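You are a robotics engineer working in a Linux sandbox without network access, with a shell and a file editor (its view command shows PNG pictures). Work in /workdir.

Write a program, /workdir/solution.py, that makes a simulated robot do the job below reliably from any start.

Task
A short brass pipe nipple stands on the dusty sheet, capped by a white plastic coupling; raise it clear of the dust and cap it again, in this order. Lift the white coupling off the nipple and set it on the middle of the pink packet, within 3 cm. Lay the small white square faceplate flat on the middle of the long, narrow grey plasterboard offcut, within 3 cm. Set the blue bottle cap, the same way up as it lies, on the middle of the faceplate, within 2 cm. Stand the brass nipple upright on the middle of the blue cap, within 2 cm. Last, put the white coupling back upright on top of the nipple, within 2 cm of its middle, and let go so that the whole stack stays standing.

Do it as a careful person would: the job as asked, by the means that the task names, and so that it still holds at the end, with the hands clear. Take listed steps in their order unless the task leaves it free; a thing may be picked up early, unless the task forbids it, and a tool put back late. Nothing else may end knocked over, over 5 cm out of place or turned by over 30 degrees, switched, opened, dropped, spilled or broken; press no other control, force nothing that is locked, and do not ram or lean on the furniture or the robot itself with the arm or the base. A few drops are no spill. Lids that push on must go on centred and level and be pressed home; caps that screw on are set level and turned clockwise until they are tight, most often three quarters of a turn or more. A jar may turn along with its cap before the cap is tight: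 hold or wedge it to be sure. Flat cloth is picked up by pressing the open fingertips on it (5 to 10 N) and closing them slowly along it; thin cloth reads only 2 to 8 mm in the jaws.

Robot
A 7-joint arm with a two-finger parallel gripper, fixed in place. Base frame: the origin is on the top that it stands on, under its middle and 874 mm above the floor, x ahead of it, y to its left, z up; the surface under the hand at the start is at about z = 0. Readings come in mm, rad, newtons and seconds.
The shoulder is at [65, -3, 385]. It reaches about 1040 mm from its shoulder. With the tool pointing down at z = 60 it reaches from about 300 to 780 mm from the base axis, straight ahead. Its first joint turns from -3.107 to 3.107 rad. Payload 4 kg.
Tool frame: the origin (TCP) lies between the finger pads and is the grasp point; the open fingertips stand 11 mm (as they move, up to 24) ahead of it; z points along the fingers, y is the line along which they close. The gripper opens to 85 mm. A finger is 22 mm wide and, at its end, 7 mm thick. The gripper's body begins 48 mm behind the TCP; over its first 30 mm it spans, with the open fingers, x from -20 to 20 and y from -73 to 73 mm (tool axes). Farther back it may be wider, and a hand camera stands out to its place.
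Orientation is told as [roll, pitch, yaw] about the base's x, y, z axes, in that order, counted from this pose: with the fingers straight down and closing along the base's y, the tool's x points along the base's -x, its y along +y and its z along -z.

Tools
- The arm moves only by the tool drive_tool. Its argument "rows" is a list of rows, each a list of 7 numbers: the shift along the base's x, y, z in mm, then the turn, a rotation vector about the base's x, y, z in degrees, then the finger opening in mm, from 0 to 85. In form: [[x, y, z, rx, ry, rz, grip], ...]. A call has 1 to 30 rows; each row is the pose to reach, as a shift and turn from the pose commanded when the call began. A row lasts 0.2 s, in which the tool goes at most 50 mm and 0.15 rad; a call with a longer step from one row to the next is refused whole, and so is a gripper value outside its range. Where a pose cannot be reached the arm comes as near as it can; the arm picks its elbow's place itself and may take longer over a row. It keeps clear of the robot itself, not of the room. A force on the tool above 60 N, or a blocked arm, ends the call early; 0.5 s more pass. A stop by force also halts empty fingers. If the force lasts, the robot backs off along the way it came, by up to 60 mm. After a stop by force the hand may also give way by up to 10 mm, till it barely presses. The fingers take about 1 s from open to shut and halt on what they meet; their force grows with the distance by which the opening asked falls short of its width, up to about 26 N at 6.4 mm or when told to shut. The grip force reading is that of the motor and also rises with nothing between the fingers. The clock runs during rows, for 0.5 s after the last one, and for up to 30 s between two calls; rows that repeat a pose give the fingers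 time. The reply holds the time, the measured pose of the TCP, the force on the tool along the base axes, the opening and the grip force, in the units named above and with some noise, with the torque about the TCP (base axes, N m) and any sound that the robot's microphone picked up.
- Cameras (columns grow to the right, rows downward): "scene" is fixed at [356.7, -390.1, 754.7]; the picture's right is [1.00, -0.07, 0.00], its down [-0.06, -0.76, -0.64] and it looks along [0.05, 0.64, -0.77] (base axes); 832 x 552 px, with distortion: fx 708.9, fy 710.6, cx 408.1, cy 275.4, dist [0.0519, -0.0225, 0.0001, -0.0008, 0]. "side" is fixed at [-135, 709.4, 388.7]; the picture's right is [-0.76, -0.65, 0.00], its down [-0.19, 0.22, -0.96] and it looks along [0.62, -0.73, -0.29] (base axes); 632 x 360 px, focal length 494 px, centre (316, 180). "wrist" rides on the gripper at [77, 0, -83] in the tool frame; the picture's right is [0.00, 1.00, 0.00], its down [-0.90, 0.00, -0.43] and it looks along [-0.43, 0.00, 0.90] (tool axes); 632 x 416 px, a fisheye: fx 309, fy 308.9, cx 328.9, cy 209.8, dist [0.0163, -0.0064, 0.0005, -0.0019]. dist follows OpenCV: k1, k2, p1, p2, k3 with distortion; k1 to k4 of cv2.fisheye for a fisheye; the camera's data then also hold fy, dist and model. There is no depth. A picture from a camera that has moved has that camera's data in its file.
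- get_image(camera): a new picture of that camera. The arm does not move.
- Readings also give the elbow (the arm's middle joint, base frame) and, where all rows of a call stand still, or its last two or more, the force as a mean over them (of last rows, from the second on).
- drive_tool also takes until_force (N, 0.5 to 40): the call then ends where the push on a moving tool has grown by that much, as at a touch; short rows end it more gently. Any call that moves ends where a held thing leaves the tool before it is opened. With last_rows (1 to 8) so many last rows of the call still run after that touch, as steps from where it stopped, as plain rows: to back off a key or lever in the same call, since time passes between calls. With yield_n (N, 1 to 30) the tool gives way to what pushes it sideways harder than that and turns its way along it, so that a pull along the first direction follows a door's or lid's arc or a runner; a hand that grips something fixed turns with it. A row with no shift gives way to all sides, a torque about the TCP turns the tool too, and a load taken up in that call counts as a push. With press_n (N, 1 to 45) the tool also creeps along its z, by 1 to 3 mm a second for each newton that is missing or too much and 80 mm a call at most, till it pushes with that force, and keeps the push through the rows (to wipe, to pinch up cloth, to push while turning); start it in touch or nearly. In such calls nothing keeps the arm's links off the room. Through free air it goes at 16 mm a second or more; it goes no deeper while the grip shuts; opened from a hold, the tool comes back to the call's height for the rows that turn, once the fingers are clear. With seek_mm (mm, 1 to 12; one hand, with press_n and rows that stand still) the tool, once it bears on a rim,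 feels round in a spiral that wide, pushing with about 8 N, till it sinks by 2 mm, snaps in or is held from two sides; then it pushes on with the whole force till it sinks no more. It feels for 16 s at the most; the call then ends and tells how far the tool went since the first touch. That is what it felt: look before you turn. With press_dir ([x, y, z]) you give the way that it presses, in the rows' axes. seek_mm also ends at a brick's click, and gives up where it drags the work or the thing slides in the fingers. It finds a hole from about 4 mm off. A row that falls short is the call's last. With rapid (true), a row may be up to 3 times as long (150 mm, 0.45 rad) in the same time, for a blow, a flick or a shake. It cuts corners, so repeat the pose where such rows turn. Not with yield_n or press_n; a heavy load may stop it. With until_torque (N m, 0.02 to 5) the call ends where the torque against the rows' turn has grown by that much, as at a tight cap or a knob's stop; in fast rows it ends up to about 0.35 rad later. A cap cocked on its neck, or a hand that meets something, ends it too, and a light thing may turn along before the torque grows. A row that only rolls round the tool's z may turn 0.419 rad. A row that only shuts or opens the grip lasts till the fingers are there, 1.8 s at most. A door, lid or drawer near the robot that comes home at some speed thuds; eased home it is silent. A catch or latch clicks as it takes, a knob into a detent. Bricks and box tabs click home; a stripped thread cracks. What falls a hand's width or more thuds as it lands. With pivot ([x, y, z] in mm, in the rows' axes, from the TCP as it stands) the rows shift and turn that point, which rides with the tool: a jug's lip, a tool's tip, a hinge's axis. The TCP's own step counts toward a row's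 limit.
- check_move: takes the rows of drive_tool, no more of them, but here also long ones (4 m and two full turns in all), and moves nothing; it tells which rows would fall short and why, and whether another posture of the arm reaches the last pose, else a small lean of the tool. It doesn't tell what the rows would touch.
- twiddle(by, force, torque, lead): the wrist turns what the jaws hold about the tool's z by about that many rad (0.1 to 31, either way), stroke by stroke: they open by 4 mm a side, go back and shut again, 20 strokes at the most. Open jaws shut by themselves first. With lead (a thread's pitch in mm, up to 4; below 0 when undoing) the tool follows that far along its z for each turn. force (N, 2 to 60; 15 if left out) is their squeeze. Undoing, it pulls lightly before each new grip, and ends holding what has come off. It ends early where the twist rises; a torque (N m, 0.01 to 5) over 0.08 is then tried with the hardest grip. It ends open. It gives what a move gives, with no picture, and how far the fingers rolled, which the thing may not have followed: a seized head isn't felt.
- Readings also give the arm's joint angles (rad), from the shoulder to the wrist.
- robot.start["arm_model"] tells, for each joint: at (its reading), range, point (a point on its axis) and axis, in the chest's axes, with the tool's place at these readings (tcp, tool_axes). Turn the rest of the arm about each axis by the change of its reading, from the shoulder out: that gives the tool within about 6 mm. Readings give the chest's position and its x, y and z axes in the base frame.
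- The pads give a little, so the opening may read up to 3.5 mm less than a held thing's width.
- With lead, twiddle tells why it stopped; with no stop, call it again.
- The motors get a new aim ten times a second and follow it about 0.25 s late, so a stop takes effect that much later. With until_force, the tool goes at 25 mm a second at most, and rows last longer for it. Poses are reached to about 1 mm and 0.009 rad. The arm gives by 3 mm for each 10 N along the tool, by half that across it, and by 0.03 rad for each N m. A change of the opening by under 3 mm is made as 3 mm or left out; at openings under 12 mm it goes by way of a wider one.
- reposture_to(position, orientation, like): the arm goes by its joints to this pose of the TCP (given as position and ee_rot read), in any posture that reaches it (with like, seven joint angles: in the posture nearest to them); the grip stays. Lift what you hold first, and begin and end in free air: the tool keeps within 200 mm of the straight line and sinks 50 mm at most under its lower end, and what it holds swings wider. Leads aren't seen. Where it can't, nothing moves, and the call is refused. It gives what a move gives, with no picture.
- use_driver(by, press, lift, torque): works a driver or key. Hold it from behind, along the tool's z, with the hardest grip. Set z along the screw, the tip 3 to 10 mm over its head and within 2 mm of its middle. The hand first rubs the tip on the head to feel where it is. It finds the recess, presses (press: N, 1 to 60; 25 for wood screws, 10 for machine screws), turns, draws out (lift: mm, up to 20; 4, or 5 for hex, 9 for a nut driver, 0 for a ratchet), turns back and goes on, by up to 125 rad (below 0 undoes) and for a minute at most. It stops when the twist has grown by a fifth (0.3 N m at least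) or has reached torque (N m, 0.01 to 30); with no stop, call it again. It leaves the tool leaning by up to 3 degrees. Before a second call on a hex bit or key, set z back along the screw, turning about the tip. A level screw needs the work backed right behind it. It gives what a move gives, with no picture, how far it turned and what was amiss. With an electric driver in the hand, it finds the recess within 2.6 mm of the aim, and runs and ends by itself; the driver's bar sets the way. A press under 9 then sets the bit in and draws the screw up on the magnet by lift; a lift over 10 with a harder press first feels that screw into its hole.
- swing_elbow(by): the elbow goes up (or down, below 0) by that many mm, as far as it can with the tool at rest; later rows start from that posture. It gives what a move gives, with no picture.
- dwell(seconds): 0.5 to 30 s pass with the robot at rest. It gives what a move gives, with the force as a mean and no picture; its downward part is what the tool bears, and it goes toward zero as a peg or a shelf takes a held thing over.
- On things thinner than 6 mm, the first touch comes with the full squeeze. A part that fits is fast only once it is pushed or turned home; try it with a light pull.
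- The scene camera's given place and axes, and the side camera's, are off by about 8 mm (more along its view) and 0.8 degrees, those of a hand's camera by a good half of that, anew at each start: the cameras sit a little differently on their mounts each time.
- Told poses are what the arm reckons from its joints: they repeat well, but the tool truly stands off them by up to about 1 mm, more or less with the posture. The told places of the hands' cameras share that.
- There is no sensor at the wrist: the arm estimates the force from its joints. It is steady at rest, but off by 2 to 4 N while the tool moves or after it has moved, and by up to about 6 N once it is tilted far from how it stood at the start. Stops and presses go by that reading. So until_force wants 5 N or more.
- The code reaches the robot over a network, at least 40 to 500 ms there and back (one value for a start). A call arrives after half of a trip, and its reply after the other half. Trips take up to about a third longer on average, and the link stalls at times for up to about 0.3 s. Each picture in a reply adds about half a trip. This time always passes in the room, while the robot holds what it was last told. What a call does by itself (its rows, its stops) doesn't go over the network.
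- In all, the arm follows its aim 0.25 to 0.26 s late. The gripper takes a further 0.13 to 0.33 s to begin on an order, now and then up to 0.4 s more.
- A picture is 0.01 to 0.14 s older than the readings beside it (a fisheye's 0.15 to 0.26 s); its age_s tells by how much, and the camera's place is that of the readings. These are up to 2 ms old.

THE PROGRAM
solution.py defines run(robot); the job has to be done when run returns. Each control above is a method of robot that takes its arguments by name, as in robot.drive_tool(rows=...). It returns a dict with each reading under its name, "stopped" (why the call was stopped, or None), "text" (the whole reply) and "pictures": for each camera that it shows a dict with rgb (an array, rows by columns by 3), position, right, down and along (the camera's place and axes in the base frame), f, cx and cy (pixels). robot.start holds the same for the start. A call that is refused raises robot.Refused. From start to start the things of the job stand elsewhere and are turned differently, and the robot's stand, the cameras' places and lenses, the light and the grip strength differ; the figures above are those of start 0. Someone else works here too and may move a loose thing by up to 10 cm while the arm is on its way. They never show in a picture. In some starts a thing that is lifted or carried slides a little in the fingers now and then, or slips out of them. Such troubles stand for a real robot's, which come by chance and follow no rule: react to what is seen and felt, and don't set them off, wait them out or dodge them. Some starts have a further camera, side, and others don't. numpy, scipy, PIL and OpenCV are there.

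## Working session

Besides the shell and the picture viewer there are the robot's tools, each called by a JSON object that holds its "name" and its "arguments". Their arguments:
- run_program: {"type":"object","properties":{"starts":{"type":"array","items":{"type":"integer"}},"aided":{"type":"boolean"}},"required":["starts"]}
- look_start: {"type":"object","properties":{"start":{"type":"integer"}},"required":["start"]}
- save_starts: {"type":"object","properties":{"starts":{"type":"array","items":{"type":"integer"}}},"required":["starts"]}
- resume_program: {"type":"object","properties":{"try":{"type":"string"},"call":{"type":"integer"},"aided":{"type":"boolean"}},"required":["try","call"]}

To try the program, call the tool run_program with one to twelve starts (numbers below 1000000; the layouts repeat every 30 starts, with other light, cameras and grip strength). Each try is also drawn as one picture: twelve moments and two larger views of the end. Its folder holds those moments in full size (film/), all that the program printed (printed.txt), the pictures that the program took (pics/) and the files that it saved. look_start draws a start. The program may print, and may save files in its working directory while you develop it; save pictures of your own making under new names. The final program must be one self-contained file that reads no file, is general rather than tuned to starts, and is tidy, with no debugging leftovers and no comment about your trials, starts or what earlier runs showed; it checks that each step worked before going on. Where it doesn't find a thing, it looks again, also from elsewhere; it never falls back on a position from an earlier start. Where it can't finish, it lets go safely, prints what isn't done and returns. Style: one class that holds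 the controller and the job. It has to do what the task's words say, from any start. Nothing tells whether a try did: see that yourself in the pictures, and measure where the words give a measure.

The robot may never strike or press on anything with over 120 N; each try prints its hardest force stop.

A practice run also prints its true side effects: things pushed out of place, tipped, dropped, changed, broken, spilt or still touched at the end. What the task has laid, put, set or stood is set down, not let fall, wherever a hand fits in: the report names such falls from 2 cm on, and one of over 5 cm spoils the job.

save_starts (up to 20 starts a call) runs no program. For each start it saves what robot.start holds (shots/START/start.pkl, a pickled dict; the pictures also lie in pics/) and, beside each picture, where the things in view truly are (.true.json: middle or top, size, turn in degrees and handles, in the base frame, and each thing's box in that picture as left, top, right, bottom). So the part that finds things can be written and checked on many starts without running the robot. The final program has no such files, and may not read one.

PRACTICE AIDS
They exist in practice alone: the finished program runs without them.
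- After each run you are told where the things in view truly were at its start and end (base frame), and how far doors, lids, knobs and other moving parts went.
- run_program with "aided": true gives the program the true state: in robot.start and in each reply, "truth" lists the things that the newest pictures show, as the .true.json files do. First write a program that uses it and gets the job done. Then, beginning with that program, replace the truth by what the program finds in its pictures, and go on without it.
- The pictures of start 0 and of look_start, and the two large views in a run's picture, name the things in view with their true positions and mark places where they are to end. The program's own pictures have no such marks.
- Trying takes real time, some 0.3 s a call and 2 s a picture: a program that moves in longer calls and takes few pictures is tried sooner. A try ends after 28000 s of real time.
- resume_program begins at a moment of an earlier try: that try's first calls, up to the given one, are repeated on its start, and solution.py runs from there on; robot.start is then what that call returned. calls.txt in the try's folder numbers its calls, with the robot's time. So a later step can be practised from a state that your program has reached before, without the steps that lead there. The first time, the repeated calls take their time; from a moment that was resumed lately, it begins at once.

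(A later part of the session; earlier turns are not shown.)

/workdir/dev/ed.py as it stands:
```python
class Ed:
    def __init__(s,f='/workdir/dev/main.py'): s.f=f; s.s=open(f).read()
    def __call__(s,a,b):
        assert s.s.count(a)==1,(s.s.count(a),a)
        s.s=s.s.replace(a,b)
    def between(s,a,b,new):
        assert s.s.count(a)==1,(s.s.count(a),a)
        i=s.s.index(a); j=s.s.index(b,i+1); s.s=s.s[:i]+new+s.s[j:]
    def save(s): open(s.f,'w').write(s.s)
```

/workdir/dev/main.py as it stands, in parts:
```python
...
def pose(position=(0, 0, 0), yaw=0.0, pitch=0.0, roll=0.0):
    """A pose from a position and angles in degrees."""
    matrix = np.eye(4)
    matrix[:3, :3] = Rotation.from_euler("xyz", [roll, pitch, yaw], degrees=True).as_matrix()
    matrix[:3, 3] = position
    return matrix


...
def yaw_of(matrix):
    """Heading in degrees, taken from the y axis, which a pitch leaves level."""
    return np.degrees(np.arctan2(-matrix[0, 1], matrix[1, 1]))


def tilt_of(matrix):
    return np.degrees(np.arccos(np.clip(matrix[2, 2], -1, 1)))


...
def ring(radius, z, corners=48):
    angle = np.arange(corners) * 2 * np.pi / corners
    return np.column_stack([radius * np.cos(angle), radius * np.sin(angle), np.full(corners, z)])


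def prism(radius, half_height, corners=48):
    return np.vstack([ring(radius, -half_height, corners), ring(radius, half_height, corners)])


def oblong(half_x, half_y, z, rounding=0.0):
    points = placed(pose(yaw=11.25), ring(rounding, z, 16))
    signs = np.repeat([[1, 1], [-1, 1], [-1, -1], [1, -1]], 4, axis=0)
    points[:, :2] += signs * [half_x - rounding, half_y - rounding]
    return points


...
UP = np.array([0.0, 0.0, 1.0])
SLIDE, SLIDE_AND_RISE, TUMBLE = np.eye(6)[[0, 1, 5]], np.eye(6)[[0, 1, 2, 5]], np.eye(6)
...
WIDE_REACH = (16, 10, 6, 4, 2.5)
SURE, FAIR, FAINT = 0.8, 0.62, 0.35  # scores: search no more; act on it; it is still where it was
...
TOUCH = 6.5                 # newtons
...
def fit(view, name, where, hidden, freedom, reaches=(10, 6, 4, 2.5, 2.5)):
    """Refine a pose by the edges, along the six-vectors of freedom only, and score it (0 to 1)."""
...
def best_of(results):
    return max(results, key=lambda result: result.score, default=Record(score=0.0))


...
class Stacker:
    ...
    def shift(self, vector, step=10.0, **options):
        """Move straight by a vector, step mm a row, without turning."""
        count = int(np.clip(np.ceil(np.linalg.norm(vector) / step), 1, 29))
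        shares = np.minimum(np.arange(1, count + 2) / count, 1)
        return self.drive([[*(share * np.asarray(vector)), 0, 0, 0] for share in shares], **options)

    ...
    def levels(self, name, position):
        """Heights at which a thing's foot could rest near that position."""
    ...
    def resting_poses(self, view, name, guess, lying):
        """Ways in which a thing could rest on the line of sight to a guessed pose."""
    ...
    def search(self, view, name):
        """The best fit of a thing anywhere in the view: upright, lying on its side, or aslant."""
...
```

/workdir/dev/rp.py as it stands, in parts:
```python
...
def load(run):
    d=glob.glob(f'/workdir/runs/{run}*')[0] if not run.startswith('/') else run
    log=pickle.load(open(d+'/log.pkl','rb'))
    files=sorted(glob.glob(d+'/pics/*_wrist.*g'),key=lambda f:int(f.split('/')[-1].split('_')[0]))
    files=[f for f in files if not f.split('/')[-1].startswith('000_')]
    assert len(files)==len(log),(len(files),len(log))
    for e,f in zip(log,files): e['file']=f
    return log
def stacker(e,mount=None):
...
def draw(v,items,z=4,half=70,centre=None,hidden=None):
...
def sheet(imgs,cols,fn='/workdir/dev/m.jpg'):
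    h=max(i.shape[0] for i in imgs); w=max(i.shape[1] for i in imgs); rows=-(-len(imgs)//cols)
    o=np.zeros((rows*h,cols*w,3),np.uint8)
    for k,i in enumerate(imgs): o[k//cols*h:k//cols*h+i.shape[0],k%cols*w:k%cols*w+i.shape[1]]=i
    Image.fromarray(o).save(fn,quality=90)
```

View /workdir/runs/010_start7/film.png

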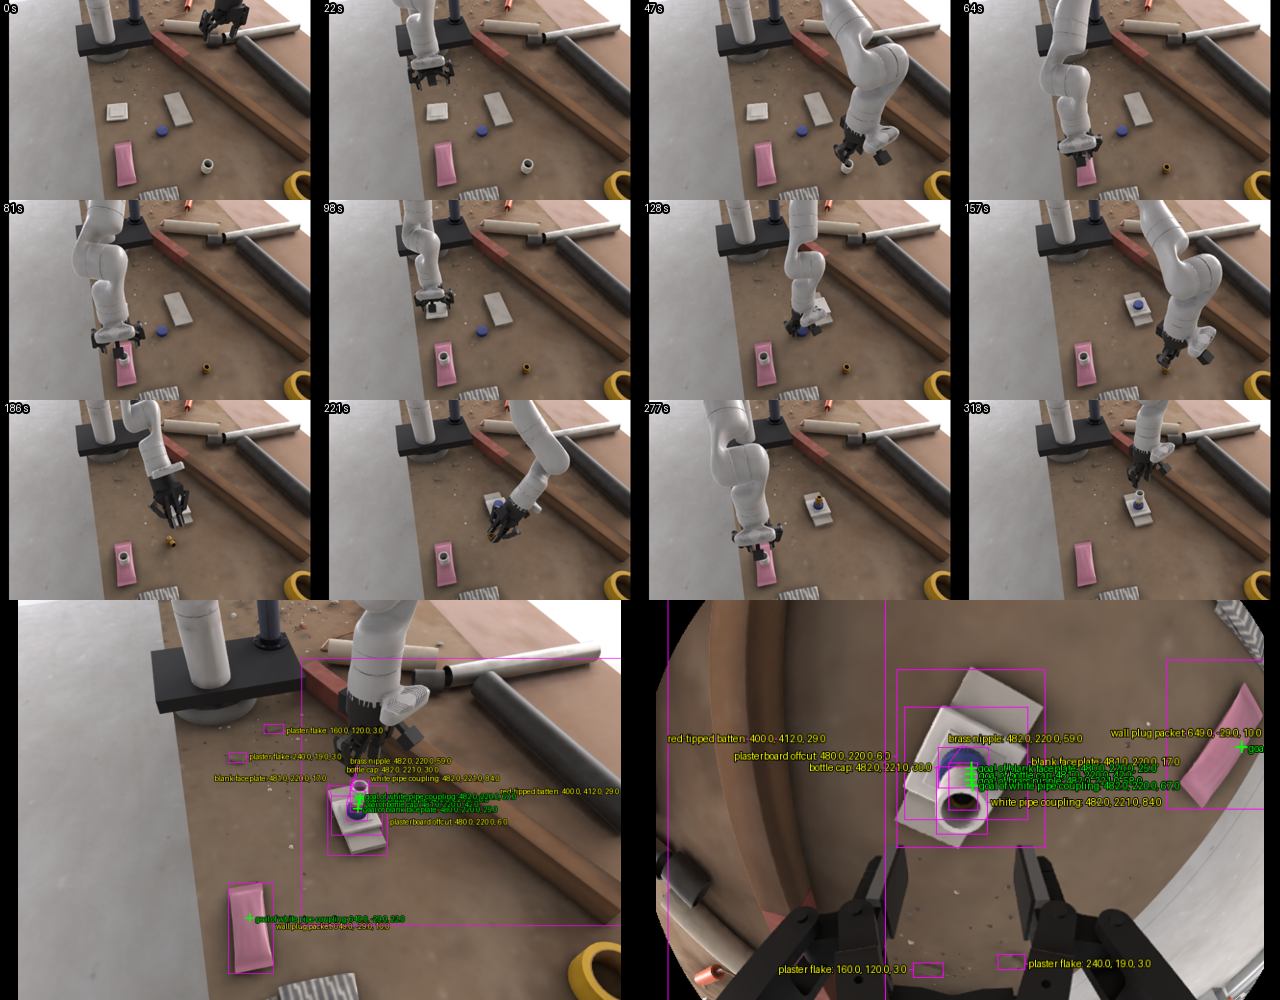

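```bash
cd /workdir && awk '$1>=208 && $1<=250' runs/010_start7/out.txt | cut -c1-190; echo; awk '$1>=196 && $1<=260' runs/010_start10/out.txt | cut -c1-170
```

```text
 208.4   drive 9 [-0.0 -0.0 -30.0 0.0 0.0 0.0] -> [604.2 140.4 25.2] [-0.3 54.9 -169.4] F [-0.4 -1.1 -3.3] op 44.4 q [-0.08 2.16 -0.10 -1.27 0.05] 
 208.4  look 39
 208.4    spot 39 nipple [622.0 143.8 13.0] yaw 11.0 tilt 90 score 0.58 vis 1.00 err [1.0 -0.2 -3.0] ttilt 106 0.4s
 211.9   drive 3 [0.0 0.0 0.0 0.0 0.0 0.0] -> [604.2 140.3 25.2] [-0.3 54.9 -169.4] F [-0.3 -1.1 -3.0] op 26.1 q [-0.08 2.16 -0.10 -1.27 0.05] 
 213.8   drive 5 [0.0 0.0 16.0 0.0 0.0 0.0] -> [604.3 140.4 41.4] [-0.3 54.9 -169.4] F [-0.3 -0.4 -2.0] op 26.1 q [-0.08 2.18 -0.10 -1.25 0.05] 
 213.8  look 40
 213.8    hold 40 nipple [-0.75 -0.12 -21.98] tilt 35.1 score 0.64 err [1.4 0.0 -2.6] ttilt 106
 213.8 # park
 215.8   drive 2 [0.0 0.0 3.1 0.0 0.0 0.0] -> [604.3 140.3 44.0] [-0.3 54.9 -169.4] F [0.3 -0.9 -2.6] op 26.1 q [-0.08 2.19 -0.10 -1.25 0.05] 
 221.3   drive 23 [15.2 15.4 15.8 -83.4 52.8 72.0] -> [619.5 156.1 60.0] [-0.1 -35.2 -75.4] F [-0.1 0.2 -0.8] op 26.1 q [-0.30 1.16 0.94 1.22 0.71] 
 225.7   drive 28 [-0.0 -0.0 -40.0 0.0 0.0 0.0] -> [619.8 156.5 39.3] [-0.1 -35.2 -75.4] F [-1.7 0.7 -0.5] op 26.1 q [-0.29 1.15 0.94 1.20 0.70] stopped in row 18: the force on the tool chan
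 225.7 # release
 227.6   drive 3 [0.0 0.0 0.0 0.0 0.0 0.0] -> [620.0 156.3 39.3] [-0.1 -35.2 -75.4] F [-1.3 0.7 -1.3] op 44.1 q [-0.28 1.15 0.94 1.20 0.70] 
 230.6   drive 11 [0.0 0.0 75.0 0.0 0.0 0.0] -> [619.4 156.5 114.0] [-0.1 -35.1 -75.4] F [-0.8 1.1 -0.3] op 44.1 q [-0.30 1.18 0.90 1.27 0.76] 
 230.6  look 41
 230.6    spot 41 nipple [621.0 152.7 20.0] yaw -46.0 tilt 0 score 0.98 vis 1.00 err [-0.0 -0.3 0.0] ttilt 0 0.0s
 230.6 # pick nipple
 230.6 # reach_for nipple
 235.1   drive 15 [1.6 -3.8 0.0 35.4 -10.1 -58.6] -> [621.3 151.7 113.9] [0.0 0.3 -136.2] F [-1.8 -0.2 -0.1] op 44.1 q [-0.41 1.32 0.44 0.90 0.20] 
 235.1  look 42
 235.1    spot 42 nipple [621.4 153.0 20.0] yaw -45.9 tilt 0 score 0.97 vis 1.00 err [0.4 -0.0 0.0] ttilt 0 0.0s
 237.7   drive 6 [0.1 1.3 0.0 -0.2 0.2 0.3] -> [620.7 153.4 114.1] [0.3 -0.1 -135.7] F [-2.2 -0.2 0.1] op 44.1 q [-0.41 1.32 0.44 0.91 0.20] 
 239.9   drive 7 [0.7 -0.4 -43.1 0.3 0.1 -0.2] -> [622.0 153.1 70.8] [-0.4 0.0 -135.7] F [-0.9 -0.5 -0.5] op 44.1 q [-0.39 1.31 0.45 0.84 0.20] 
 239.9  look 43
 239.9    spot 43 nipple [621.5 153.3 20.0] yaw -45.9 tilt 0 score 0.97 vis 1.00 err [0.5 0.3 0.0] ttilt 0 0.0s
 243.7   drive 12 [-0.0 -0.0 -43.8 0.0 0.0 0.0] -> [621.9 152.9 27.1] [-0.4 0.0 -135.7] F [0.3 0.5 0.0] op 44.1 q [-0.36 1.31 0.47 0.78 0.19] 
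 243.7  look 44
 243.7    spot 44 nipple [621.6 153.2 20.0] yaw -45.9 tilt 0 score 0.87 vis 1.00 err [0.6 0.2 0.0] ttilt 0 0.0s
 247.0   drive 3 [0.0 0.0 0.0 0.0 0.0 0.0] -> [622.0 153.0 27.5] [-0.4 0.0 -136.2] F [0.2 0.1 0.6] op 25.5 q [-0.36 1.31 0.47 0.78 0.18] 
 248.8   drive 5 [0.0 0.0 16.0 0.0 0.0 0.0] -> [621.8 153.0 43.0] [-0.4 0.0 -136.2] F [0.0 0.4 -0.3] op 25.5 q [-0.37 1.31 0.46 0.80 0.19] 
 248.8  look 45
 248.8    hold 45 nipple [1.39 -0.08 -8.57] tilt 0.0 score 0.95 err [-0.3 0.2 -0.6] ttilt 0
 248.8 # place cap 9
 248.8 # approach cap

 196.9   drive 3 [0.0 0.0 15.0 0.0 0.0 0.0] -> [321.7 92.9 140.6] [0.0 0.0 -164.9] F [-0.2 0.9 -0.4] op 23.6 q [-0.10 2.40 0.19 0.25 -0.27] 
 196.9 ! approach RuntimeError('the coupling slipped out of the fingers')
 196.9 ! place RuntimeError('the coupling slipped out of the fingers')
 196.9 # recover 1
 198.7   drive 6 [0.0 0.0 50.0 0.0 0.0 0.0] -> [321.9 92.4 190.7] [0.0 0.0 -164.8] F [0.3 1.1 -0.5] op 23.6 q [-0.18 2.34 0.13 0.46 -0.21] 
 198.7 # review
 200.6   drive 6 [-0.2 0.5 0.0 0.0 0.0 4.3] -> [320.9 93.1 190.5] [0.0 0.0 -160.5] F [-0.4 0.8 0.0] op 23.6 q [-0.20 2.34 0.15 0.46 -0.16] 
 200.6  look 43
 200.6    spot 43 nipple [356.5 101.8 59.5] yaw -164.8 tilt 0 score 0.95 vis 1.00 err [0.5 0.8 -0.5] ttilt 0 0.0s
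 200.6    spot 43 cap [356.2 101.6 30.5] yaw -163.0 tilt 0 score 0.98 vis 0.68 err [-0.8 0.6 -0.5] ttilt 0 0.0s
 200.6    spot 43 faceplate [356.2 101.6 17.0] yaw 135.3 tilt 0 score 0.91 vis 1.00 err [0.2 0.6 0.0] ttilt 0 0.0s
 200.6    spot 43 offcut [356.2 101.5 6.3] yaw 135.2 tilt 0 score 1.00 vis 0.60 err [0.2 0.5 0.3] ttilt 0 0.0s
 200.6 # find coupling
 202.7   drive 6 [1.5 -0.1 0.0 0.0 0.0 -0.0] -> [323.1 92.6 190.4] [0.0 0.0 -160.5] F [-3.3 0.1 0.8] op 23.6 q [-0.20 2.34 0.15 0.47 -0.15] 
 202.7  look 44
 202.7    spot 44 coupling [330.1 150.9 37.5] yaw 45.4 tilt 90 score 0.74 vis 1.00 err [9.1 56.9 -3.5] ttilt 0 1.0s
 202.7 # pick coupling
 202.7 # reach_for coupling
 205.8   drive 3 [0.0 0.0 0.0 0.0 0.0 0.0] -> [323.1 92.6 190.4] [0.0 0.0 -160.5] F [-3.4 0.4 0.7] op 50.4 q [-0.20 2.34 0.15 0.47 -0.15] 
 208.8   drive 11 [13.0 64.3 -44.5 -18.9 29.8 25.1] -> [336.2 157.1 146.6] [-0.2 -35.0 -134.2] F [0.7 0.2 0.6] op 50.4 q [-0.24 1.70 0.27 1.22 -0.05] 
 208.8  look 45
 208.8    spot 45 coupling [321.1 94.0 40.5] yaw -0.3 tilt 0 score 0.75 vis 0.84 err [0.1 0.0 -0.5] ttilt 0 0.9s
 208.8 ! reach_for False
 211.0   drive 2 [0.0 0.0 10.0 0.0 0.0 0.0] -> [336.3 157.7 155.9] [-0.2 -34.9 -134.2] F [2.3 2.2 -0.4] op 50.4 q [-0.24 1.69 0.26 1.24 -0.05] 
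 211.0 # reach_for coupling
 214.1   drive 12 [-15.2 -63.7 -22.4 17.6 -30.6 -30.0] -> [321.2 93.7 133.9] [0.1 -0.3 -165.5] F [-1.4 2.3 0.5] op 50.4 q [-0.09 2.40 0.19 0.23 -0.29] 
 214.1  look 46
 214.1    spot 46 coupling [321.6 94.0 40.5] yaw -0.7 tilt 0 score 0.91 vis 0.83 err [0.6 -0.0 -0.5] ttilt 0 0.0s
 216.2   drive 6 [0.4 0.3 0.0 0.2 -0.2 -0.2] -> [321.2 93.7 133.8] [-0.2 0.0 -165.5] F [-1.3 2.7 0.0] op 50.4 q [-0.09 2.40 0.19 0.22 -0.28] 
 218.3   drive 7 [0.4 0.3 -42.8 -0.2 -0.0 -0.3] -> [321.7 93.8 91.1] [0.0 0.3 -166.0] F [0.5 1.8 1.9] op 50.4 q [-0.01 2.42 0.21 0.04 -0.30] 
 218.3  look 47
 218.3    spot 47 coupling [321.6 94.0 40.5] yaw -1.8 tilt 0 score 0.93 vis 0.76 err [0.6 -0.0 -0.5] ttilt 0 0.0s
 221.6   drive 12 [-0.0 -0.0 -42.1 0.0 0.0 0.0] -> [321.8 94.4 48.7] [0.0 0.3 -166.0] F [-0.7 1.1 2.7] op 50.4 q [0.03 2.42 0.20 -0.11 -0.30] 
 221.6  look 48
 221.6    spot 48 coupling [321.5 94.0 40.5] yaw -1.8 tilt 0 score 0.87 vis 0.53 err [0.5 -0.0 -0.5] ttilt 0 0.0s
 224.2   drive 3 [0.0 0.0 0.0 0.0 0.0 0.0] -> [321.9 94.4 48.9] [0.0 0.3 -166.0] F [-0.8 1.2 2.6] op 31.6 q [0.03 2.42 0.20 -0.11 -0.30] 
 225.8   drive 5 [0.0 0.0 16.0 0.0 0.0 0.0] -> [322.0 94.3 65.4] [0.0 0.3 -166.0] F [-0.7 0.0 -0.7] op 31.6 q [0.02 2.42 0.20 -0.05 -0.30] 
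 225.8  look 49
 225.8    hold 49 coupling [-0.28 0.06 -7.83] tilt 0.3 score 0.45 err [1.3 0.3 0.6] ttilt 0
 225.8 # place nipple 5
 225.8 # approach nipple
 228.7   drive 9 [0.0 0.0 60.9 0.0 0.0 0.0] -> [321.4 94.3 126.1] [0.0 0.4 -166.0] F [1.3 1.7 -1.1] op 31.6 q [-0.06 2.41 0.19 0.18 -0.29] 
 230.5   drive 6 [1.0 -1.7 0.2 -0.0 0.1 1.2] -> [322.4 92.6 125.9] [0.2 0.1 -164.6] F [-0.1 1.2 0.5] op 31.6 q [-0.06 2.40 0.20 0.19 -0.27] 
 230.5  look 50
 230.5    hold 50 coupling [0.01 0.03 -8.04] tilt 0.3 score 0.89 err [1.4 0.5 0.9] ttilt 0
 230.5    spot 50 nipple [356.8 101.7 59.5] yaw -164.8 tilt 0 score 0.91 vis 1.00 err [0.8 0.7 -0.5] ttilt 0 0.0s
 232.8   drive 7 [34.4 9.1 -7.4 0.3 -0.1 -0.2] -> [356.9 101.6 118.4] [-0.1 0.3 -165.1] F [-1.2 -0.6 -0.2] op 31.6 q [-0.08 2.30 0.19 0.24 -0.26] 
 232.8  look 51
 232.8    hold 51 coupling [-0.04 0.03 -8.00] tilt 0.3 score 0.90 err [1.0 0.6 0.4] ttilt 0
 235.0   drive 6 [-0.2 0.1 -7.9 -0.1 -0.0 0.3] -> [357.2 101.7 111.2] [-0.1 0.4 -164.7] F [-0.1 -0.8 1.3] op 31.6 q [-0.08 2.30 0.20 0.22 -0.26] 
 236.0   drive 2 [-0.3 -0.0 -0.4 0.0 0.0 0.0] -> [357.1 101.7 111.0] [-0.1 0.3 -164.7] F [-0.1 -0.8 1.3] op 31.6 q [-0.08 2.30 0.20 0.22 -0.26] 
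 237.1   drive 2 [-0.2 -0.0 -0.3 0.0 0.0 0.0] -> [356.1 101.8 109.9] [-0.1 0.3 -164.7] F [-0.3 -0.5 1.1] op 31.6 q [-0.07 2.31 0.20 0.21 -0.26] 
 238.1   drive 2 [0.4 -0.1 0.4 0.0 0.0 0.0] -> [357.5 101.7 110.7] [-0.1 0.4 -164.7] F [-0.9 -0.1 -0.5] op 31.6 q [-0.08 2.30 0.20 0.22 -0.25] 
 239.1   drive 2 [-0.5 -0.0 -0.1 0.0 0.0 0.0] -> [356.2 102.1 110.7] [-0.1 0.3 -164.7] F [-0.7 -0.4 0.0] op 31.6 q [-0.07 2.30 0.20 0.21 -0.26] 
 240.2   drive 2 [0.3 -0.3 -0.1 0.0 0.0 0.0] -> [356.3 102.1 110.7] [-0.1 0.3 -164.7] F [-0.6 -0.6 0.0] op 31.6 q [-0.07 2.30 0.20 0.21 -0.26] 
 241.2   drive 2 [0.3 -0.3 -0.1 0.0 0.0 0.0] -> [356.7 100.6 110.6] [-0.1 0.3 -164.7] F [-0.1 0.0 -0.6] op 31.6 q [-0.07 2.30 0.20 0.21 -0.25] 
 242.3   drive 2 [0.0 0.6 -0.1 0.0 0.0 0.0] -> [357.4 101.6 110.7] [-0.1 0.3 -164.7] F [-0.8 0.0 -0.5] op 31.6 q [-0.07 2.30 0.20 0.21 -0.25] 
 243.3   drive 2 [-0.4 0.0 -0.1 0.0 0.0 0.0] -> [356.3 101.8 110.5] [-0.1 0.3 -164.7] F [-0.3 0.4 -0.4] op 31.6 q [-0.07 2.31 0.20 0.21 -0.26] 
 243.3 # lower 19
 248.3   drive 25 [-0.0 -0.0 -24.0 0.0 0.0 0.0] -> [356.4 102.0 92.2] [-0.1 0.4 -164.7] F [0.3 0.9 2.4] op 31.6 q [-0.05 2.31 0.20 0.15 -0.26] stopped in row 21: the forc
 248.3  look 52
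 248.3    hold 52 coupling [-0.04 0.03 -8.00] tilt 0.3 score 0.90 err [0.5 0.0 0.2] ttilt 0
 248.3 # release
 250.2   drive 3 [0.0 0.0 0.0 0.0 0.0 0.0] -> [356.4 102.0 92.2] [-0.1 0.4 -164.7] F [0.2 0.7 2.2] op 50.4 q [-0.05 2.31 0.20 0.15 -0.26] 
 253.0   drive 11 [0.0 0.0 73.0 0.0 0.0 0.0] -> [356.4 101.2 165.5] [-0.1 0.4 -164.7] F [-0.5 1.4 0.1] op 50.4 q [-0.14 2.27 0.16 0.41 -0.22] 
 253.0  look 53
 253.0    spot 53 coupling [356.1 101.7 83.5] yaw -165.2 tilt 0 score 0.92 vis 1.00 err [0.1 -0.3 -0.5] ttilt 0 0.0s
 253.0 # review
 254.3   drive 2 [0.0 0.0 9.5 0.0 0.0 0.0] -> [355.9 101.4 174.9] [-0.1 0.4 -164.7] F [0.4 1.4 0.1] op 50.4 q [-0.15 2.26 0.15 0.45 -0.21] 
 256.2   drive 6 [0.9 0.3 0.1 -0.2 0.3 3.6] -> [357.0 101.6 174.8] [0.2 0.0 -161.5] F [0.1 0.0 1.6] op 50.4 q [-0.16 2.25 0.17 0.46 -0.18] 
 256.2  look 54
 256.2    spot 54 coupling [356.1 102.0 83.5] yaw -165.3 tilt 0 score 0.89 vis 1.00 err [0.1 -0.0 -0.5] ttilt 0 0.0s
 256.2    spot 54 cap [357.0 101.5 30.5] yaw -163.0 tilt 0 score 0.99 vis 0.59 err [-0.0 0.5 0.5] ttilt 0 0.0s
 256.2    spot 54 faceplate [356.3 101.2 17.0] yaw 135.4 tilt 0 score 1.00 vis 0.79 err [0.3 0.2 0.0] ttilt 0 0.0s
 256.2    spot 54 offcut [356.4 101.3 6.3] yaw 135.2 tilt 0 score 1.00 vis 0.59 err [0.4 0.3 0.3] ttilt 0 0.0s
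 256.2 real 1231 cpu 10
```

```bash
cd /workdir && awk '$1>=52 && $1<=85' runs/010_start8/out.txt | cut -c1-190; echo; awk '$1>=66 && $1<=78' runs/010_start12/out.txt | cut -c1-170
```

```text
  52.4   drive 9 [0.0 0.0 31.0 0.0 0.0 0.0] -> [750.5 217.9 84.7] [0.1 3.6 -164.9] F [1.8 -0.2 0.8] op 32.0 q [-0.44 0.57 0.46 1.22 -0.19] 
  52.4  look 10
  52.4    hold 10 coupling [0.16 0.00 -10.10] tilt 3.6 score 0.89 err [1.0 -1.0 -0.4] ttilt 0
  52.4 # place packet 15
  52.4 # approach packet
  57.8   drive 22 [-133.3 -214.7 -15.6 0.1 -0.0 -58.9] -> [617.3 3.6 69.0] [0.2 3.6 135.9] F [-0.4 0.3 -0.8] op 31.6 q [-0.17 1.49 0.31 0.66 -1.04] 
  57.8  look 11
  57.8    hold 11 coupling [0.92 -0.04 -10.33] tilt 3.6 score 0.86 err [0.1 -1.2 -0.4] ttilt 1
  57.8    spot 11 packet [617.5 3.1 10.0] yaw 136.5 tilt 0 score 0.91 vis 0.55 err [-0.5 -0.9 0.0] ttilt 0 0.0s
  60.0   drive 6 [0.4 -0.7 -7.6 0.2 -0.2 0.3] -> [617.4 3.2 61.2] [-0.1 3.7 136.4] F [0.7 -0.8 0.4] op 31.6 q [-0.19 1.49 0.34 0.64 -1.05] 
  60.0  look 12
  60.0    hold 12 coupling [0.87 -0.03 -10.26] tilt 3.6 score 0.84 err [-0.7 -0.6 -1.1] ttilt 1
  60.0    spot 12 packet [617.6 3.2 10.0] yaw 136.3 tilt 0 score 0.89 vis 0.54 err [-0.4 -0.8 0.0] ttilt 0 0.0s
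  62.3   drive 6 [0.3 -0.3 -7.9 -0.0 0.2 -0.3] -> [617.8 3.0 53.5] [-0.1 3.7 135.9] F [1.0 0.6 1.3] op 31.6 q [-0.18 1.49 0.34 0.63 -1.06] 
  62.3 # lower 4
  64.9   drive 10 [-0.0 -0.0 -9.0 0.0 0.0 0.0] -> [618.4 2.4 48.8] [-0.2 3.9 135.9] F [-0.9 -0.7 6.5] op 31.6 q [-0.17 1.49 0.34 0.61 -1.06] 
  64.9  look 13
  64.9    hold 13 coupling [1.67 0.04 -10.89] tilt 3.6 score 0.74 err [-1.3 -1.0 -1.2] ttilt 0
  64.9 ! lower False
  67.0   drive 5 [0.0 0.0 13.2 0.0 0.0 0.0] -> [617.7 2.5 57.8] [-0.1 3.7 135.9] F [1.3 0.5 -0.5] op 31.6 q [-0.18 1.49 0.34 0.63 -1.06] 
  67.0 # approach packet
  68.3   drive 3 [0.0 0.0 12.2 0.0 0.0 0.0] -> [617.0 2.6 69.4] [-0.2 3.7 135.9] F [1.5 0.4 -0.4] op 31.6 q [-0.18 1.50 0.33 0.65 -1.05] 
  70.2   drive 6 [1.3 -0.0 0.6 -0.0 0.2 0.4] -> [619.0 2.5 70.8] [-0.1 3.7 136.4] F [0.3 -0.2 0.2] op 31.6 q [-0.19 1.49 0.33 0.66 -1.04] 
  70.2  look 14
  70.2    hold 14 coupling [0.93 -0.05 -10.32] tilt 3.6 score 0.86 err [-0.1 -1.3 -0.6] ttilt 1
  70.2    spot 14 packet [618.0 3.0 10.0] yaw 136.8 tilt 0 score 0.91 vis 0.55 err [-1.0 -1.0 0.0] ttilt 0 0.0s
  72.4   drive 6 [-0.9 0.3 -9.4 -0.0 0.1 -0.1] -> [618.2 2.9 61.2] [0.3 3.6 136.4] F [0.9 -0.5 -0.7] op 31.6 q [-0.18 1.48 0.33 0.65 -1.05] 
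  72.4  look 15
  72.4    hold 15 coupling [0.85 -0.04 -10.23] tilt 3.6 score 0.82 err [0.0 -1.0 -0.1] ttilt 1
  72.4    spot 15 packet [617.8 2.6 10.0] yaw 137.0 tilt 0 score 0.89 vis 0.54 err [-1.2 -1.4 0.0] ttilt 0 0.0s
  74.6   drive 6 [-0.1 -0.0 -7.9 0.2 -0.2 -0.1] -> [617.8 3.1 53.1] [-0.2 3.7 136.3] F [-0.5 0.5 -0.8] op 31.6 q [-0.18 1.49 0.33 0.62 -1.05] 
  74.6 # lower 4
  77.1   drive 10 [-0.0 -0.0 -9.0 0.0 0.0 0.0] -> [618.5 2.8 48.8] [-0.2 3.7 136.3] F [-0.1 0.1 1.4] op 31.6 q [-0.17 1.49 0.33 0.62 -1.05] stopped in row 9: the force on the tool changed by
  77.1  look 16
  77.1    hold 16 coupling [1.59 -0.00 -10.84] tilt 3.6 score 0.77 err [-1.1 -0.6 -1.1] ttilt 1
  77.1 # release
  79.1   drive 3 [0.0 0.0 0.0 0.0 0.0 0.0] -> [618.0 2.7 48.7] [-0.2 3.7 136.3] F [0.3 0.8 0.6] op 50.4 q [-0.17 1.49 0.33 0.62 -1.05] 
  82.0   drive 11 [0.0 0.0 73.0 0.0 0.0 0.0] -> [617.7 3.0 121.8] [-0.2 3.8 136.3] F [1.3 0.1 0.7] op 50.4 q [-0.20 1.49 0.29 0.75 -1.01] 
  82.0  look 17
  82.0    spot 17 coupling [617.5 2.8 39.0] yaw 136.6 tilt 0 score 0.98 vis 1.00 err [0.5 -1.2 0.0] ttilt 0 0.0s
  82.0    spot 17 packet [618.3 2.7 10.0] yaw 136.7 tilt 0 score 0.95 vis 1.00 err [-0.7 -1.3 0.0] ttilt 0 0.0s
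  82.0 # pick faceplate
  82.0 # reach_for faceplate
  84.4   drive 3 [0.0 0.0 0.0 0.0 0.0 0.0] -> [617.6 3.0 121.6] [-0.2 3.8 136.3] F [1.2 0.2 0.9] op 85.2 q [-0.20 1.49 0.29 0.75 -1.01] 

  68.0   drive 11 [0.0 0.0 73.0 0.0 0.0 0.0] -> [429.2 71.6 120.6] [0.1 4.6 -175.3] F [-1.1 2.4 0.0] op 49.6 q [-0.03 2.17 0.12 0.26 -0.23] 
  68.0  look 14
  68.0    spot 14 coupling [430.5 71.9 39.0] yaw -175.7 tilt 0 score 0.89 vis 1.00 err [0.5 -0.1 0.0] ttilt 0 0.0s
  68.0    spot 14 packet [430.9 71.9 10.0] yaw 4.6 tilt 0 score 0.95 vis 1.00 err [0.9 -0.1 0.0] ttilt 0 0.0s
  68.0 # pick faceplate
  68.0 # reach_for faceplate
  70.2   drive 3 [0.0 0.0 0.0 0.0 0.0 0.0] -> [429.2 71.6 120.4] [0.1 4.5 -175.3] F [-1.1 2.4 -0.1] op 85.1 q [-0.03 2.17 0.12 0.26 -0.23] 
  73.0   drive 11 [165.0 -49.2 -52.8 1.2 4.4 -37.7] -> [594.0 22.5 67.7] [-0.1 0.1 146.8] F [-1.8 2.0 -0.8] op 85.1 q [0.09 1.54 -0.12 0.65 -0.52] 
  73.0  look 15
  73.0    spot 15 faceplate [670.8 -11.9 4.5] yaw 62.2 tilt 0 score 1.00 vis 0.68 err [-0.2 -0.9 -0.5] ttilt 0 0.1s
  73.0 ! reach_for False
  74.3   drive 2 [0.0 0.0 10.0 0.0 0.0 0.0] -> [593.9 22.6 77.5] [-0.1 0.1 146.8] F [-1.8 1.6 -1.3] op 85.1 q [0.09 1.54 -0.12 0.67 -0.52] 
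  74.3 # reach_for faceplate
  76.5   drive 8 [76.9 -34.5 -11.3 -0.0 0.2 5.5] -> [671.4 -12.5 66.1] [0.0 -0.3 152.3] F [-3.4 0.9 -0.3] op 85.1 q [0.07 1.19 -0.09 0.87 -0.41] 
  76.5  look 16
  76.5    spot 16 faceplate [670.8 -11.5 4.5] yaw 62.2 tilt 0 score 0.99 vis 1.00 err [-0.2 -0.5 -0.5] ttilt 0 0.0s
```

```bash
cd /workdir/dev && cat > t9.py <<'E'
from rp import *
L=load('010_start7')
ims=[]
for n in (36,37,38,39):
    s,v=stacker(L[n]); t=L[n]['truth']['nipple']; print(t)
    hidden=s.hidden(v,'nipple',16)
    res=[]
    for pitch,z in ((90,13),(74,15.6)):
        for roll in (0,30):
            r=M.best_of(M.fit(v,'nipple',M.pose((*t['centre'][:2],z),yaw,pitch)@M.pose(yaw=roll),hidden,M.SLIDE,M.WIDE_REACH) for yaw in range(0,360,30))
            print(n,pitch,roll,round(r.score,2),r.pose[:3,3].round(1),round(M.yaw_of(r.pose@M.pose(yaw=-roll))))
            res.append(r)
    ims.append(draw(v,[('nipple',M.best_of(res).pose)],z=3,half=80))
sheet(ims,4)
E
python3 t9.py; awk 'length>100' main.py | wc -l;  awk 'length>105' main.py | wc -l
```

```text
{'name': 'brass nipple', 'centre': [621.0, 144.0, 16.0], 'size': [30.0, 26.0, 40.0], 'yaw': -9.0, 'tilt': 106, 'foot_top_z': [-5.0, 37.0]}
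36 90 0 0.74 [620.8 144.1  13. ] 9
36 90 30 0.84 [620.7 144.   13. ] -170
36 74 0 0.79 [621.4 144.3  15.6] 9
36 74 30 0.92 [621.4 144.1  15.6] 10
{'name': 'brass nipple', 'centre': [621.0, 144.0, 16.0], 'size': [30.0, 26.0, 40.0], 'yaw': -9.0, 'tilt': 106, 'foot_top_z': [-5.0, 37.0]}
37 90 0 0.71 [621.  144.5  13. ] 10
37 90 30 0.8 [621.  144.3  13. ] 11
37 74 0 0.76 [621.5 144.5  15.6] 10
37 74 30 0.82 [621.5 144.3  15.6] 10
{'name': 'brass nipple', 'centre': [621.0, 144.0, 16.0], 'size': [30.0, 26.0, 40.0], 'yaw': -9.0, 'tilt': 106, 'foot_top_z': [-5.0, 37.0]}
38 90 0 0.54 [621.5 144.   13. ] 10
38 90 30 0.66 [621.5 143.9  13. ] 11
38 74 0 0.61 [621.4 144.2  15.6] 10
38 74 30 0.75 [621.5 143.9  15.6] 10
{'name': 'brass nipple', 'centre': [621.0, 144.0, 16.0], 'size': [30.0, 26.0, 40.0], 'yaw': -9.0, 'tilt': 106, 'foot_top_z': [-5.0, 37.0]}
39 90 0 0.49 [621.9 144.   13. ] 10
39 90 30 0.59 [622.  143.9  13. ] 11
39 74 0 0.6 [621.4 143.9  15.6] 10
39 74 30 0.66 [621.5 143.7  15.6] 10
27
10
```

View /workdir/dev/m.jpg

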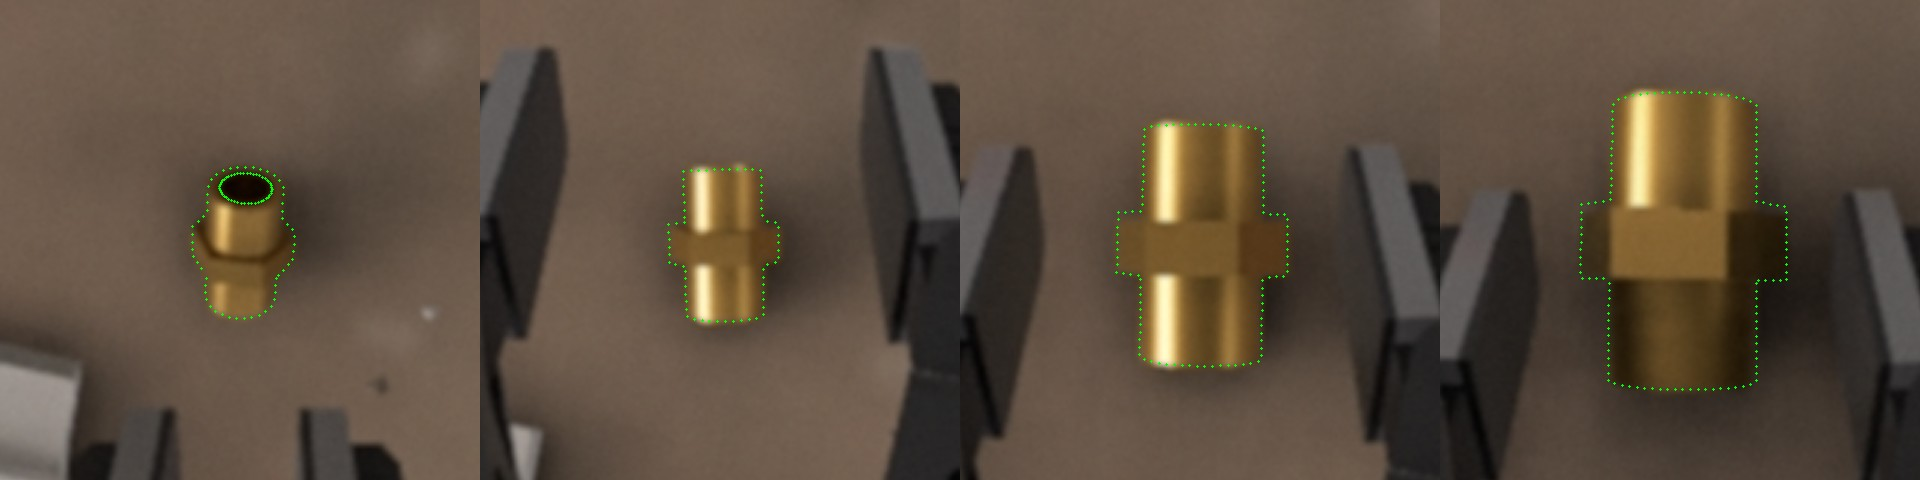

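```bash
cd /workdir/dev && cp main.py main_v2.py && python3 - <<'E'
from ed import Ed
e=Ed()
e.between('# half: half sizes of the upright thing.','FLAT = (','''# half: half sizes of the upright thing. seat: height over its middle at which it bears another.
# symmetry: turn in degrees after which it looks the same (0: round). bore: radius of its hole.
# rests: tilts at which it can lie, each with the height of its middle. parts: its convex pieces.
# width: what the jaws read on it. lip: how far over its foot the fingertips hold it.
SHAPES = {
    "coupling": Record(
        colour="pale", half=(16, 16, 19), seat=19, symmetry=0, bore=12.05, rests={0: 19, 90: 16},
        width=32, lip=4, parts=[prism(15.9, 19), prism(16.7, 2.9)]),
    "nipple": Record(
        colour="brass", half=(13, 13, 20), seat=5, symmetry=60, bore=7.2,
        rests={0: 20, 74: 15.6, 90: 13}, width=26, lip=3,
        parts=[prism(10.45, 19.8), prism(14.7, 5.3, 6)]),
    "cap": Record(
        colour="blue", half=(20, 20, 9), seat=9, symmetry=0, bore=None, rests={0: 9},
        width=40, lip=1.5, parts=[np.vstack([ring(20.15, -9), ring(20.15, 7), ring(18.9, 9)])]),
    "faceplate": Record(
        colour="pale", half=(41, 41, 4.5), seat=4.5, symmetry=90, bore=None, rests={0: 4.5},
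        width=82, lip=0,
        parts=[np.vstack([oblong(41.1, 41.1, -3.2, 3.5), oblong(40.9, 40.9, 2.1, 3.5)])]),
    "offcut": Record(
        colour="pale", half=(80, 35, 6.25), seat=6.25, symmetry=180, bore=None, rests={0: 6.25},
        parts=[np.vstack([oblong(80, 35, -5.2), oblong(80, 35, 5.5)])]),
    "packet": Record(
        colour="pink", half=(75, 30, 10), seat=10, symmetry=180, bore=None, rests={0: 10},
        parts=[np.vstack([oblong(75.2, 28.7, -0.7), oblong(55, 23, 6.5)])]),
}
''')
e.between('    def resting_poses(','    def search(','''    def resting_poses(self, view, name, guess, tilt):
        """Ways in which a thing could rest at that tilt on the line of sight to a guessed pose."""
        shape, eye = SHAPES[name], view.camera[:3, 3]
        for level in self.levels(name, guess[:3, 3]):
            z = level + shape.rests[tilt]
            position = eye + (guess[:3, 3] - eye) * (z - eye[2]) / (guess[2, 3] - eye[2])
            if tilt:
                yaws = range(0, 180 if tilt == 90 else 360, 30)
                yield from (pose(position, yaw, tilt) @ pose(yaw=30) for yaw in yaws)
            else:
                turns = (0, 20, 40) if shape.symmetry == 60 else (0,)
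                yield from (pose(position, yaw_of(guess) + turn) for turn in turns)

''')
e('''        for lying, guess in product((False, True) if shape.bore else (False,), guesses):
            for where in self.resting_poses(view, name, guess, lying):
                result = fit(view, name, where, self.hidden(view, name, where[2, 3]), freedom, WIDE_REACH)
''','''        for tilt, guess in product(shape.rests, guesses):
            for where in self.resting_poses(view, name, guess, tilt):
                hidden = self.hidden(view, name, where[2, 3])
                result = fit(view, name, where, hidden, freedom, WIDE_REACH)
''')
e('''            if best.score > SURE:
                return best
''','''            if best.score > SURE and (tilt == 0 or best.score > 0.9):
                return best
''')
e('''        freedom = SLIDE if tilt_of(known) < 2 or abs(tilt_of(known) - 90) < 0.1 else TUMBLE
''','''        at_rest = any(abs(tilt_of(known) - tilt) < 2 for tilt in SHAPES[name].rests)
        freedom = SLIDE if at_rest else TUMBLE
''')
e('''            deepest = shape.half[0] - 2.5
            ways = product((0, 180), (-35, 55), (deepest,))
''','''            deepest, slant = shape.half[0] - 2.5, tilt_of(where) - 90
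            ways = [(turn, lean + sign * slant, deepest)
                    for (turn, sign), lean in product(((0, 1), (180, -1)), (-35, 55))]
''')
e('self.shift(-(min(distance, 24) + 5) * UP, 1, until_force=TOUCH)','self.shift(-(min(distance, 24) + 8) * UP, 1, until_force=TOUCH)')
e('''            except RuntimeError as error:
                print(f"Trying again: {error}.")''','''            except (RuntimeError, self.robot.Refused) as error:
                print(f"Trying again: {error}.")''')
e('''        except (LookupError, self.robot.Refused) as error:
            print(f"Giving up: {error}.")''','''        except Exception as error:  # whatever ends the job, the hand still has to let go safely
            print(f"Giving up: {error}.")''')
e.save()
E
awk 'length>100 {print NR": "$0}' main.py
```

```text
363:     index = np.clip(np.round(points[..., :2] / MAP_CELL).astype(int) + MAP_SIZE // 2, 0, MAP_SIZE - 1)
380:     """Controller and job. A RuntimeError is a mishap to recover from; a LookupError ends the job."""
394:         self.told_mount = np.linalg.inv(self.hand) @ self.told_camera(robot.start["pictures"]["wrist"])
411:         return np.degrees(np.arctan2(position[1] - self.shoulder[1], position[0] - self.shoulder[0]))
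500:         """Correct in small steps till that point of the hand is over where the pose would put it."""
527:         """Of some poses of the hand, the one that is best clear of things and easiest on the arm."""
531:                   + 0.4 * max(-gap(placed(hand, body), wide) - 2, 0) for hand, cost in zip(hands, costs)]
537:         """Go to a pose clear of everything: empty over the top, loaded low and round tall things."""
543:         share = np.linspace(0, 1, int(max(np.linalg.norm(line) / 8, abs(end - start)[3:].max() / 6)) + 3)
557:             routes.append((0.05 * run[-1] + path[:, 2].mean() + 0.5 * path[:, 2].max() + 10 * strain, path))
605:         border = cv2.morphologyEx(np.uint8(picture["rgb"].max(axis=2) < 6), cv2.MORPH_OPEN, np.ones((9, 9)))
614:         """Mask of what may hide a thing at that height: the gripper, its load, and higher things."""
624:         return any(np.all(abs(placed(np.linalg.inv(there), points)) < np.subtract(SHAPES[other].half, 2),
739:         self.clutter[seen] = CLUTTER_HEIGHT * cv2.morphologyEx(strange, cv2.MORPH_OPEN, np.ones((5, 5)))[seen]
808:         return nudged(self.told_mount, values[:6]), [np.mean(abs(error)) for error in errors(values)]
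863:         """Bring the open fingers round a thing, looking at each stage; tell whether they are there."""
912:         sleeved = name == "coupling" and "nipple" in self.things and apart(where, self.things["nipple"]) < 12
934:         """Carry the held thing to where the camera sees its base; give the yaw for setting it down."""
941:             release = self.plan_release(seat_of(base, where), yaw_of(where) + np.array(turns), standoff)
942:             over = placed(pose(yaw=yaw_of(release)), (standoff, 0, shape.half[2] - shape.seat + CARRY_GAP + 4))
1014:                     middle = pose(spot + SHAPES[self.held].half[2] * UP, self.azimuth(spot) - 180 + twist)
1036:         return np.hypot(*offset[:2]) < tolerance and abs(offset[2]) < 3.5 and tilt_of(self.things[name]) < 8
1056:             if other not in (name, sparing, "offcut", "packet") and where[2, 3] > there[2, 3] + 5 and np.all(
1062:         """Do a step, or first what it needs: clear away what is on top, stand up what has fallen."""
1138:             print("Not done:", "; ".join(f"{name} on {base}" for name, base, _ in self.open_steps()))
```

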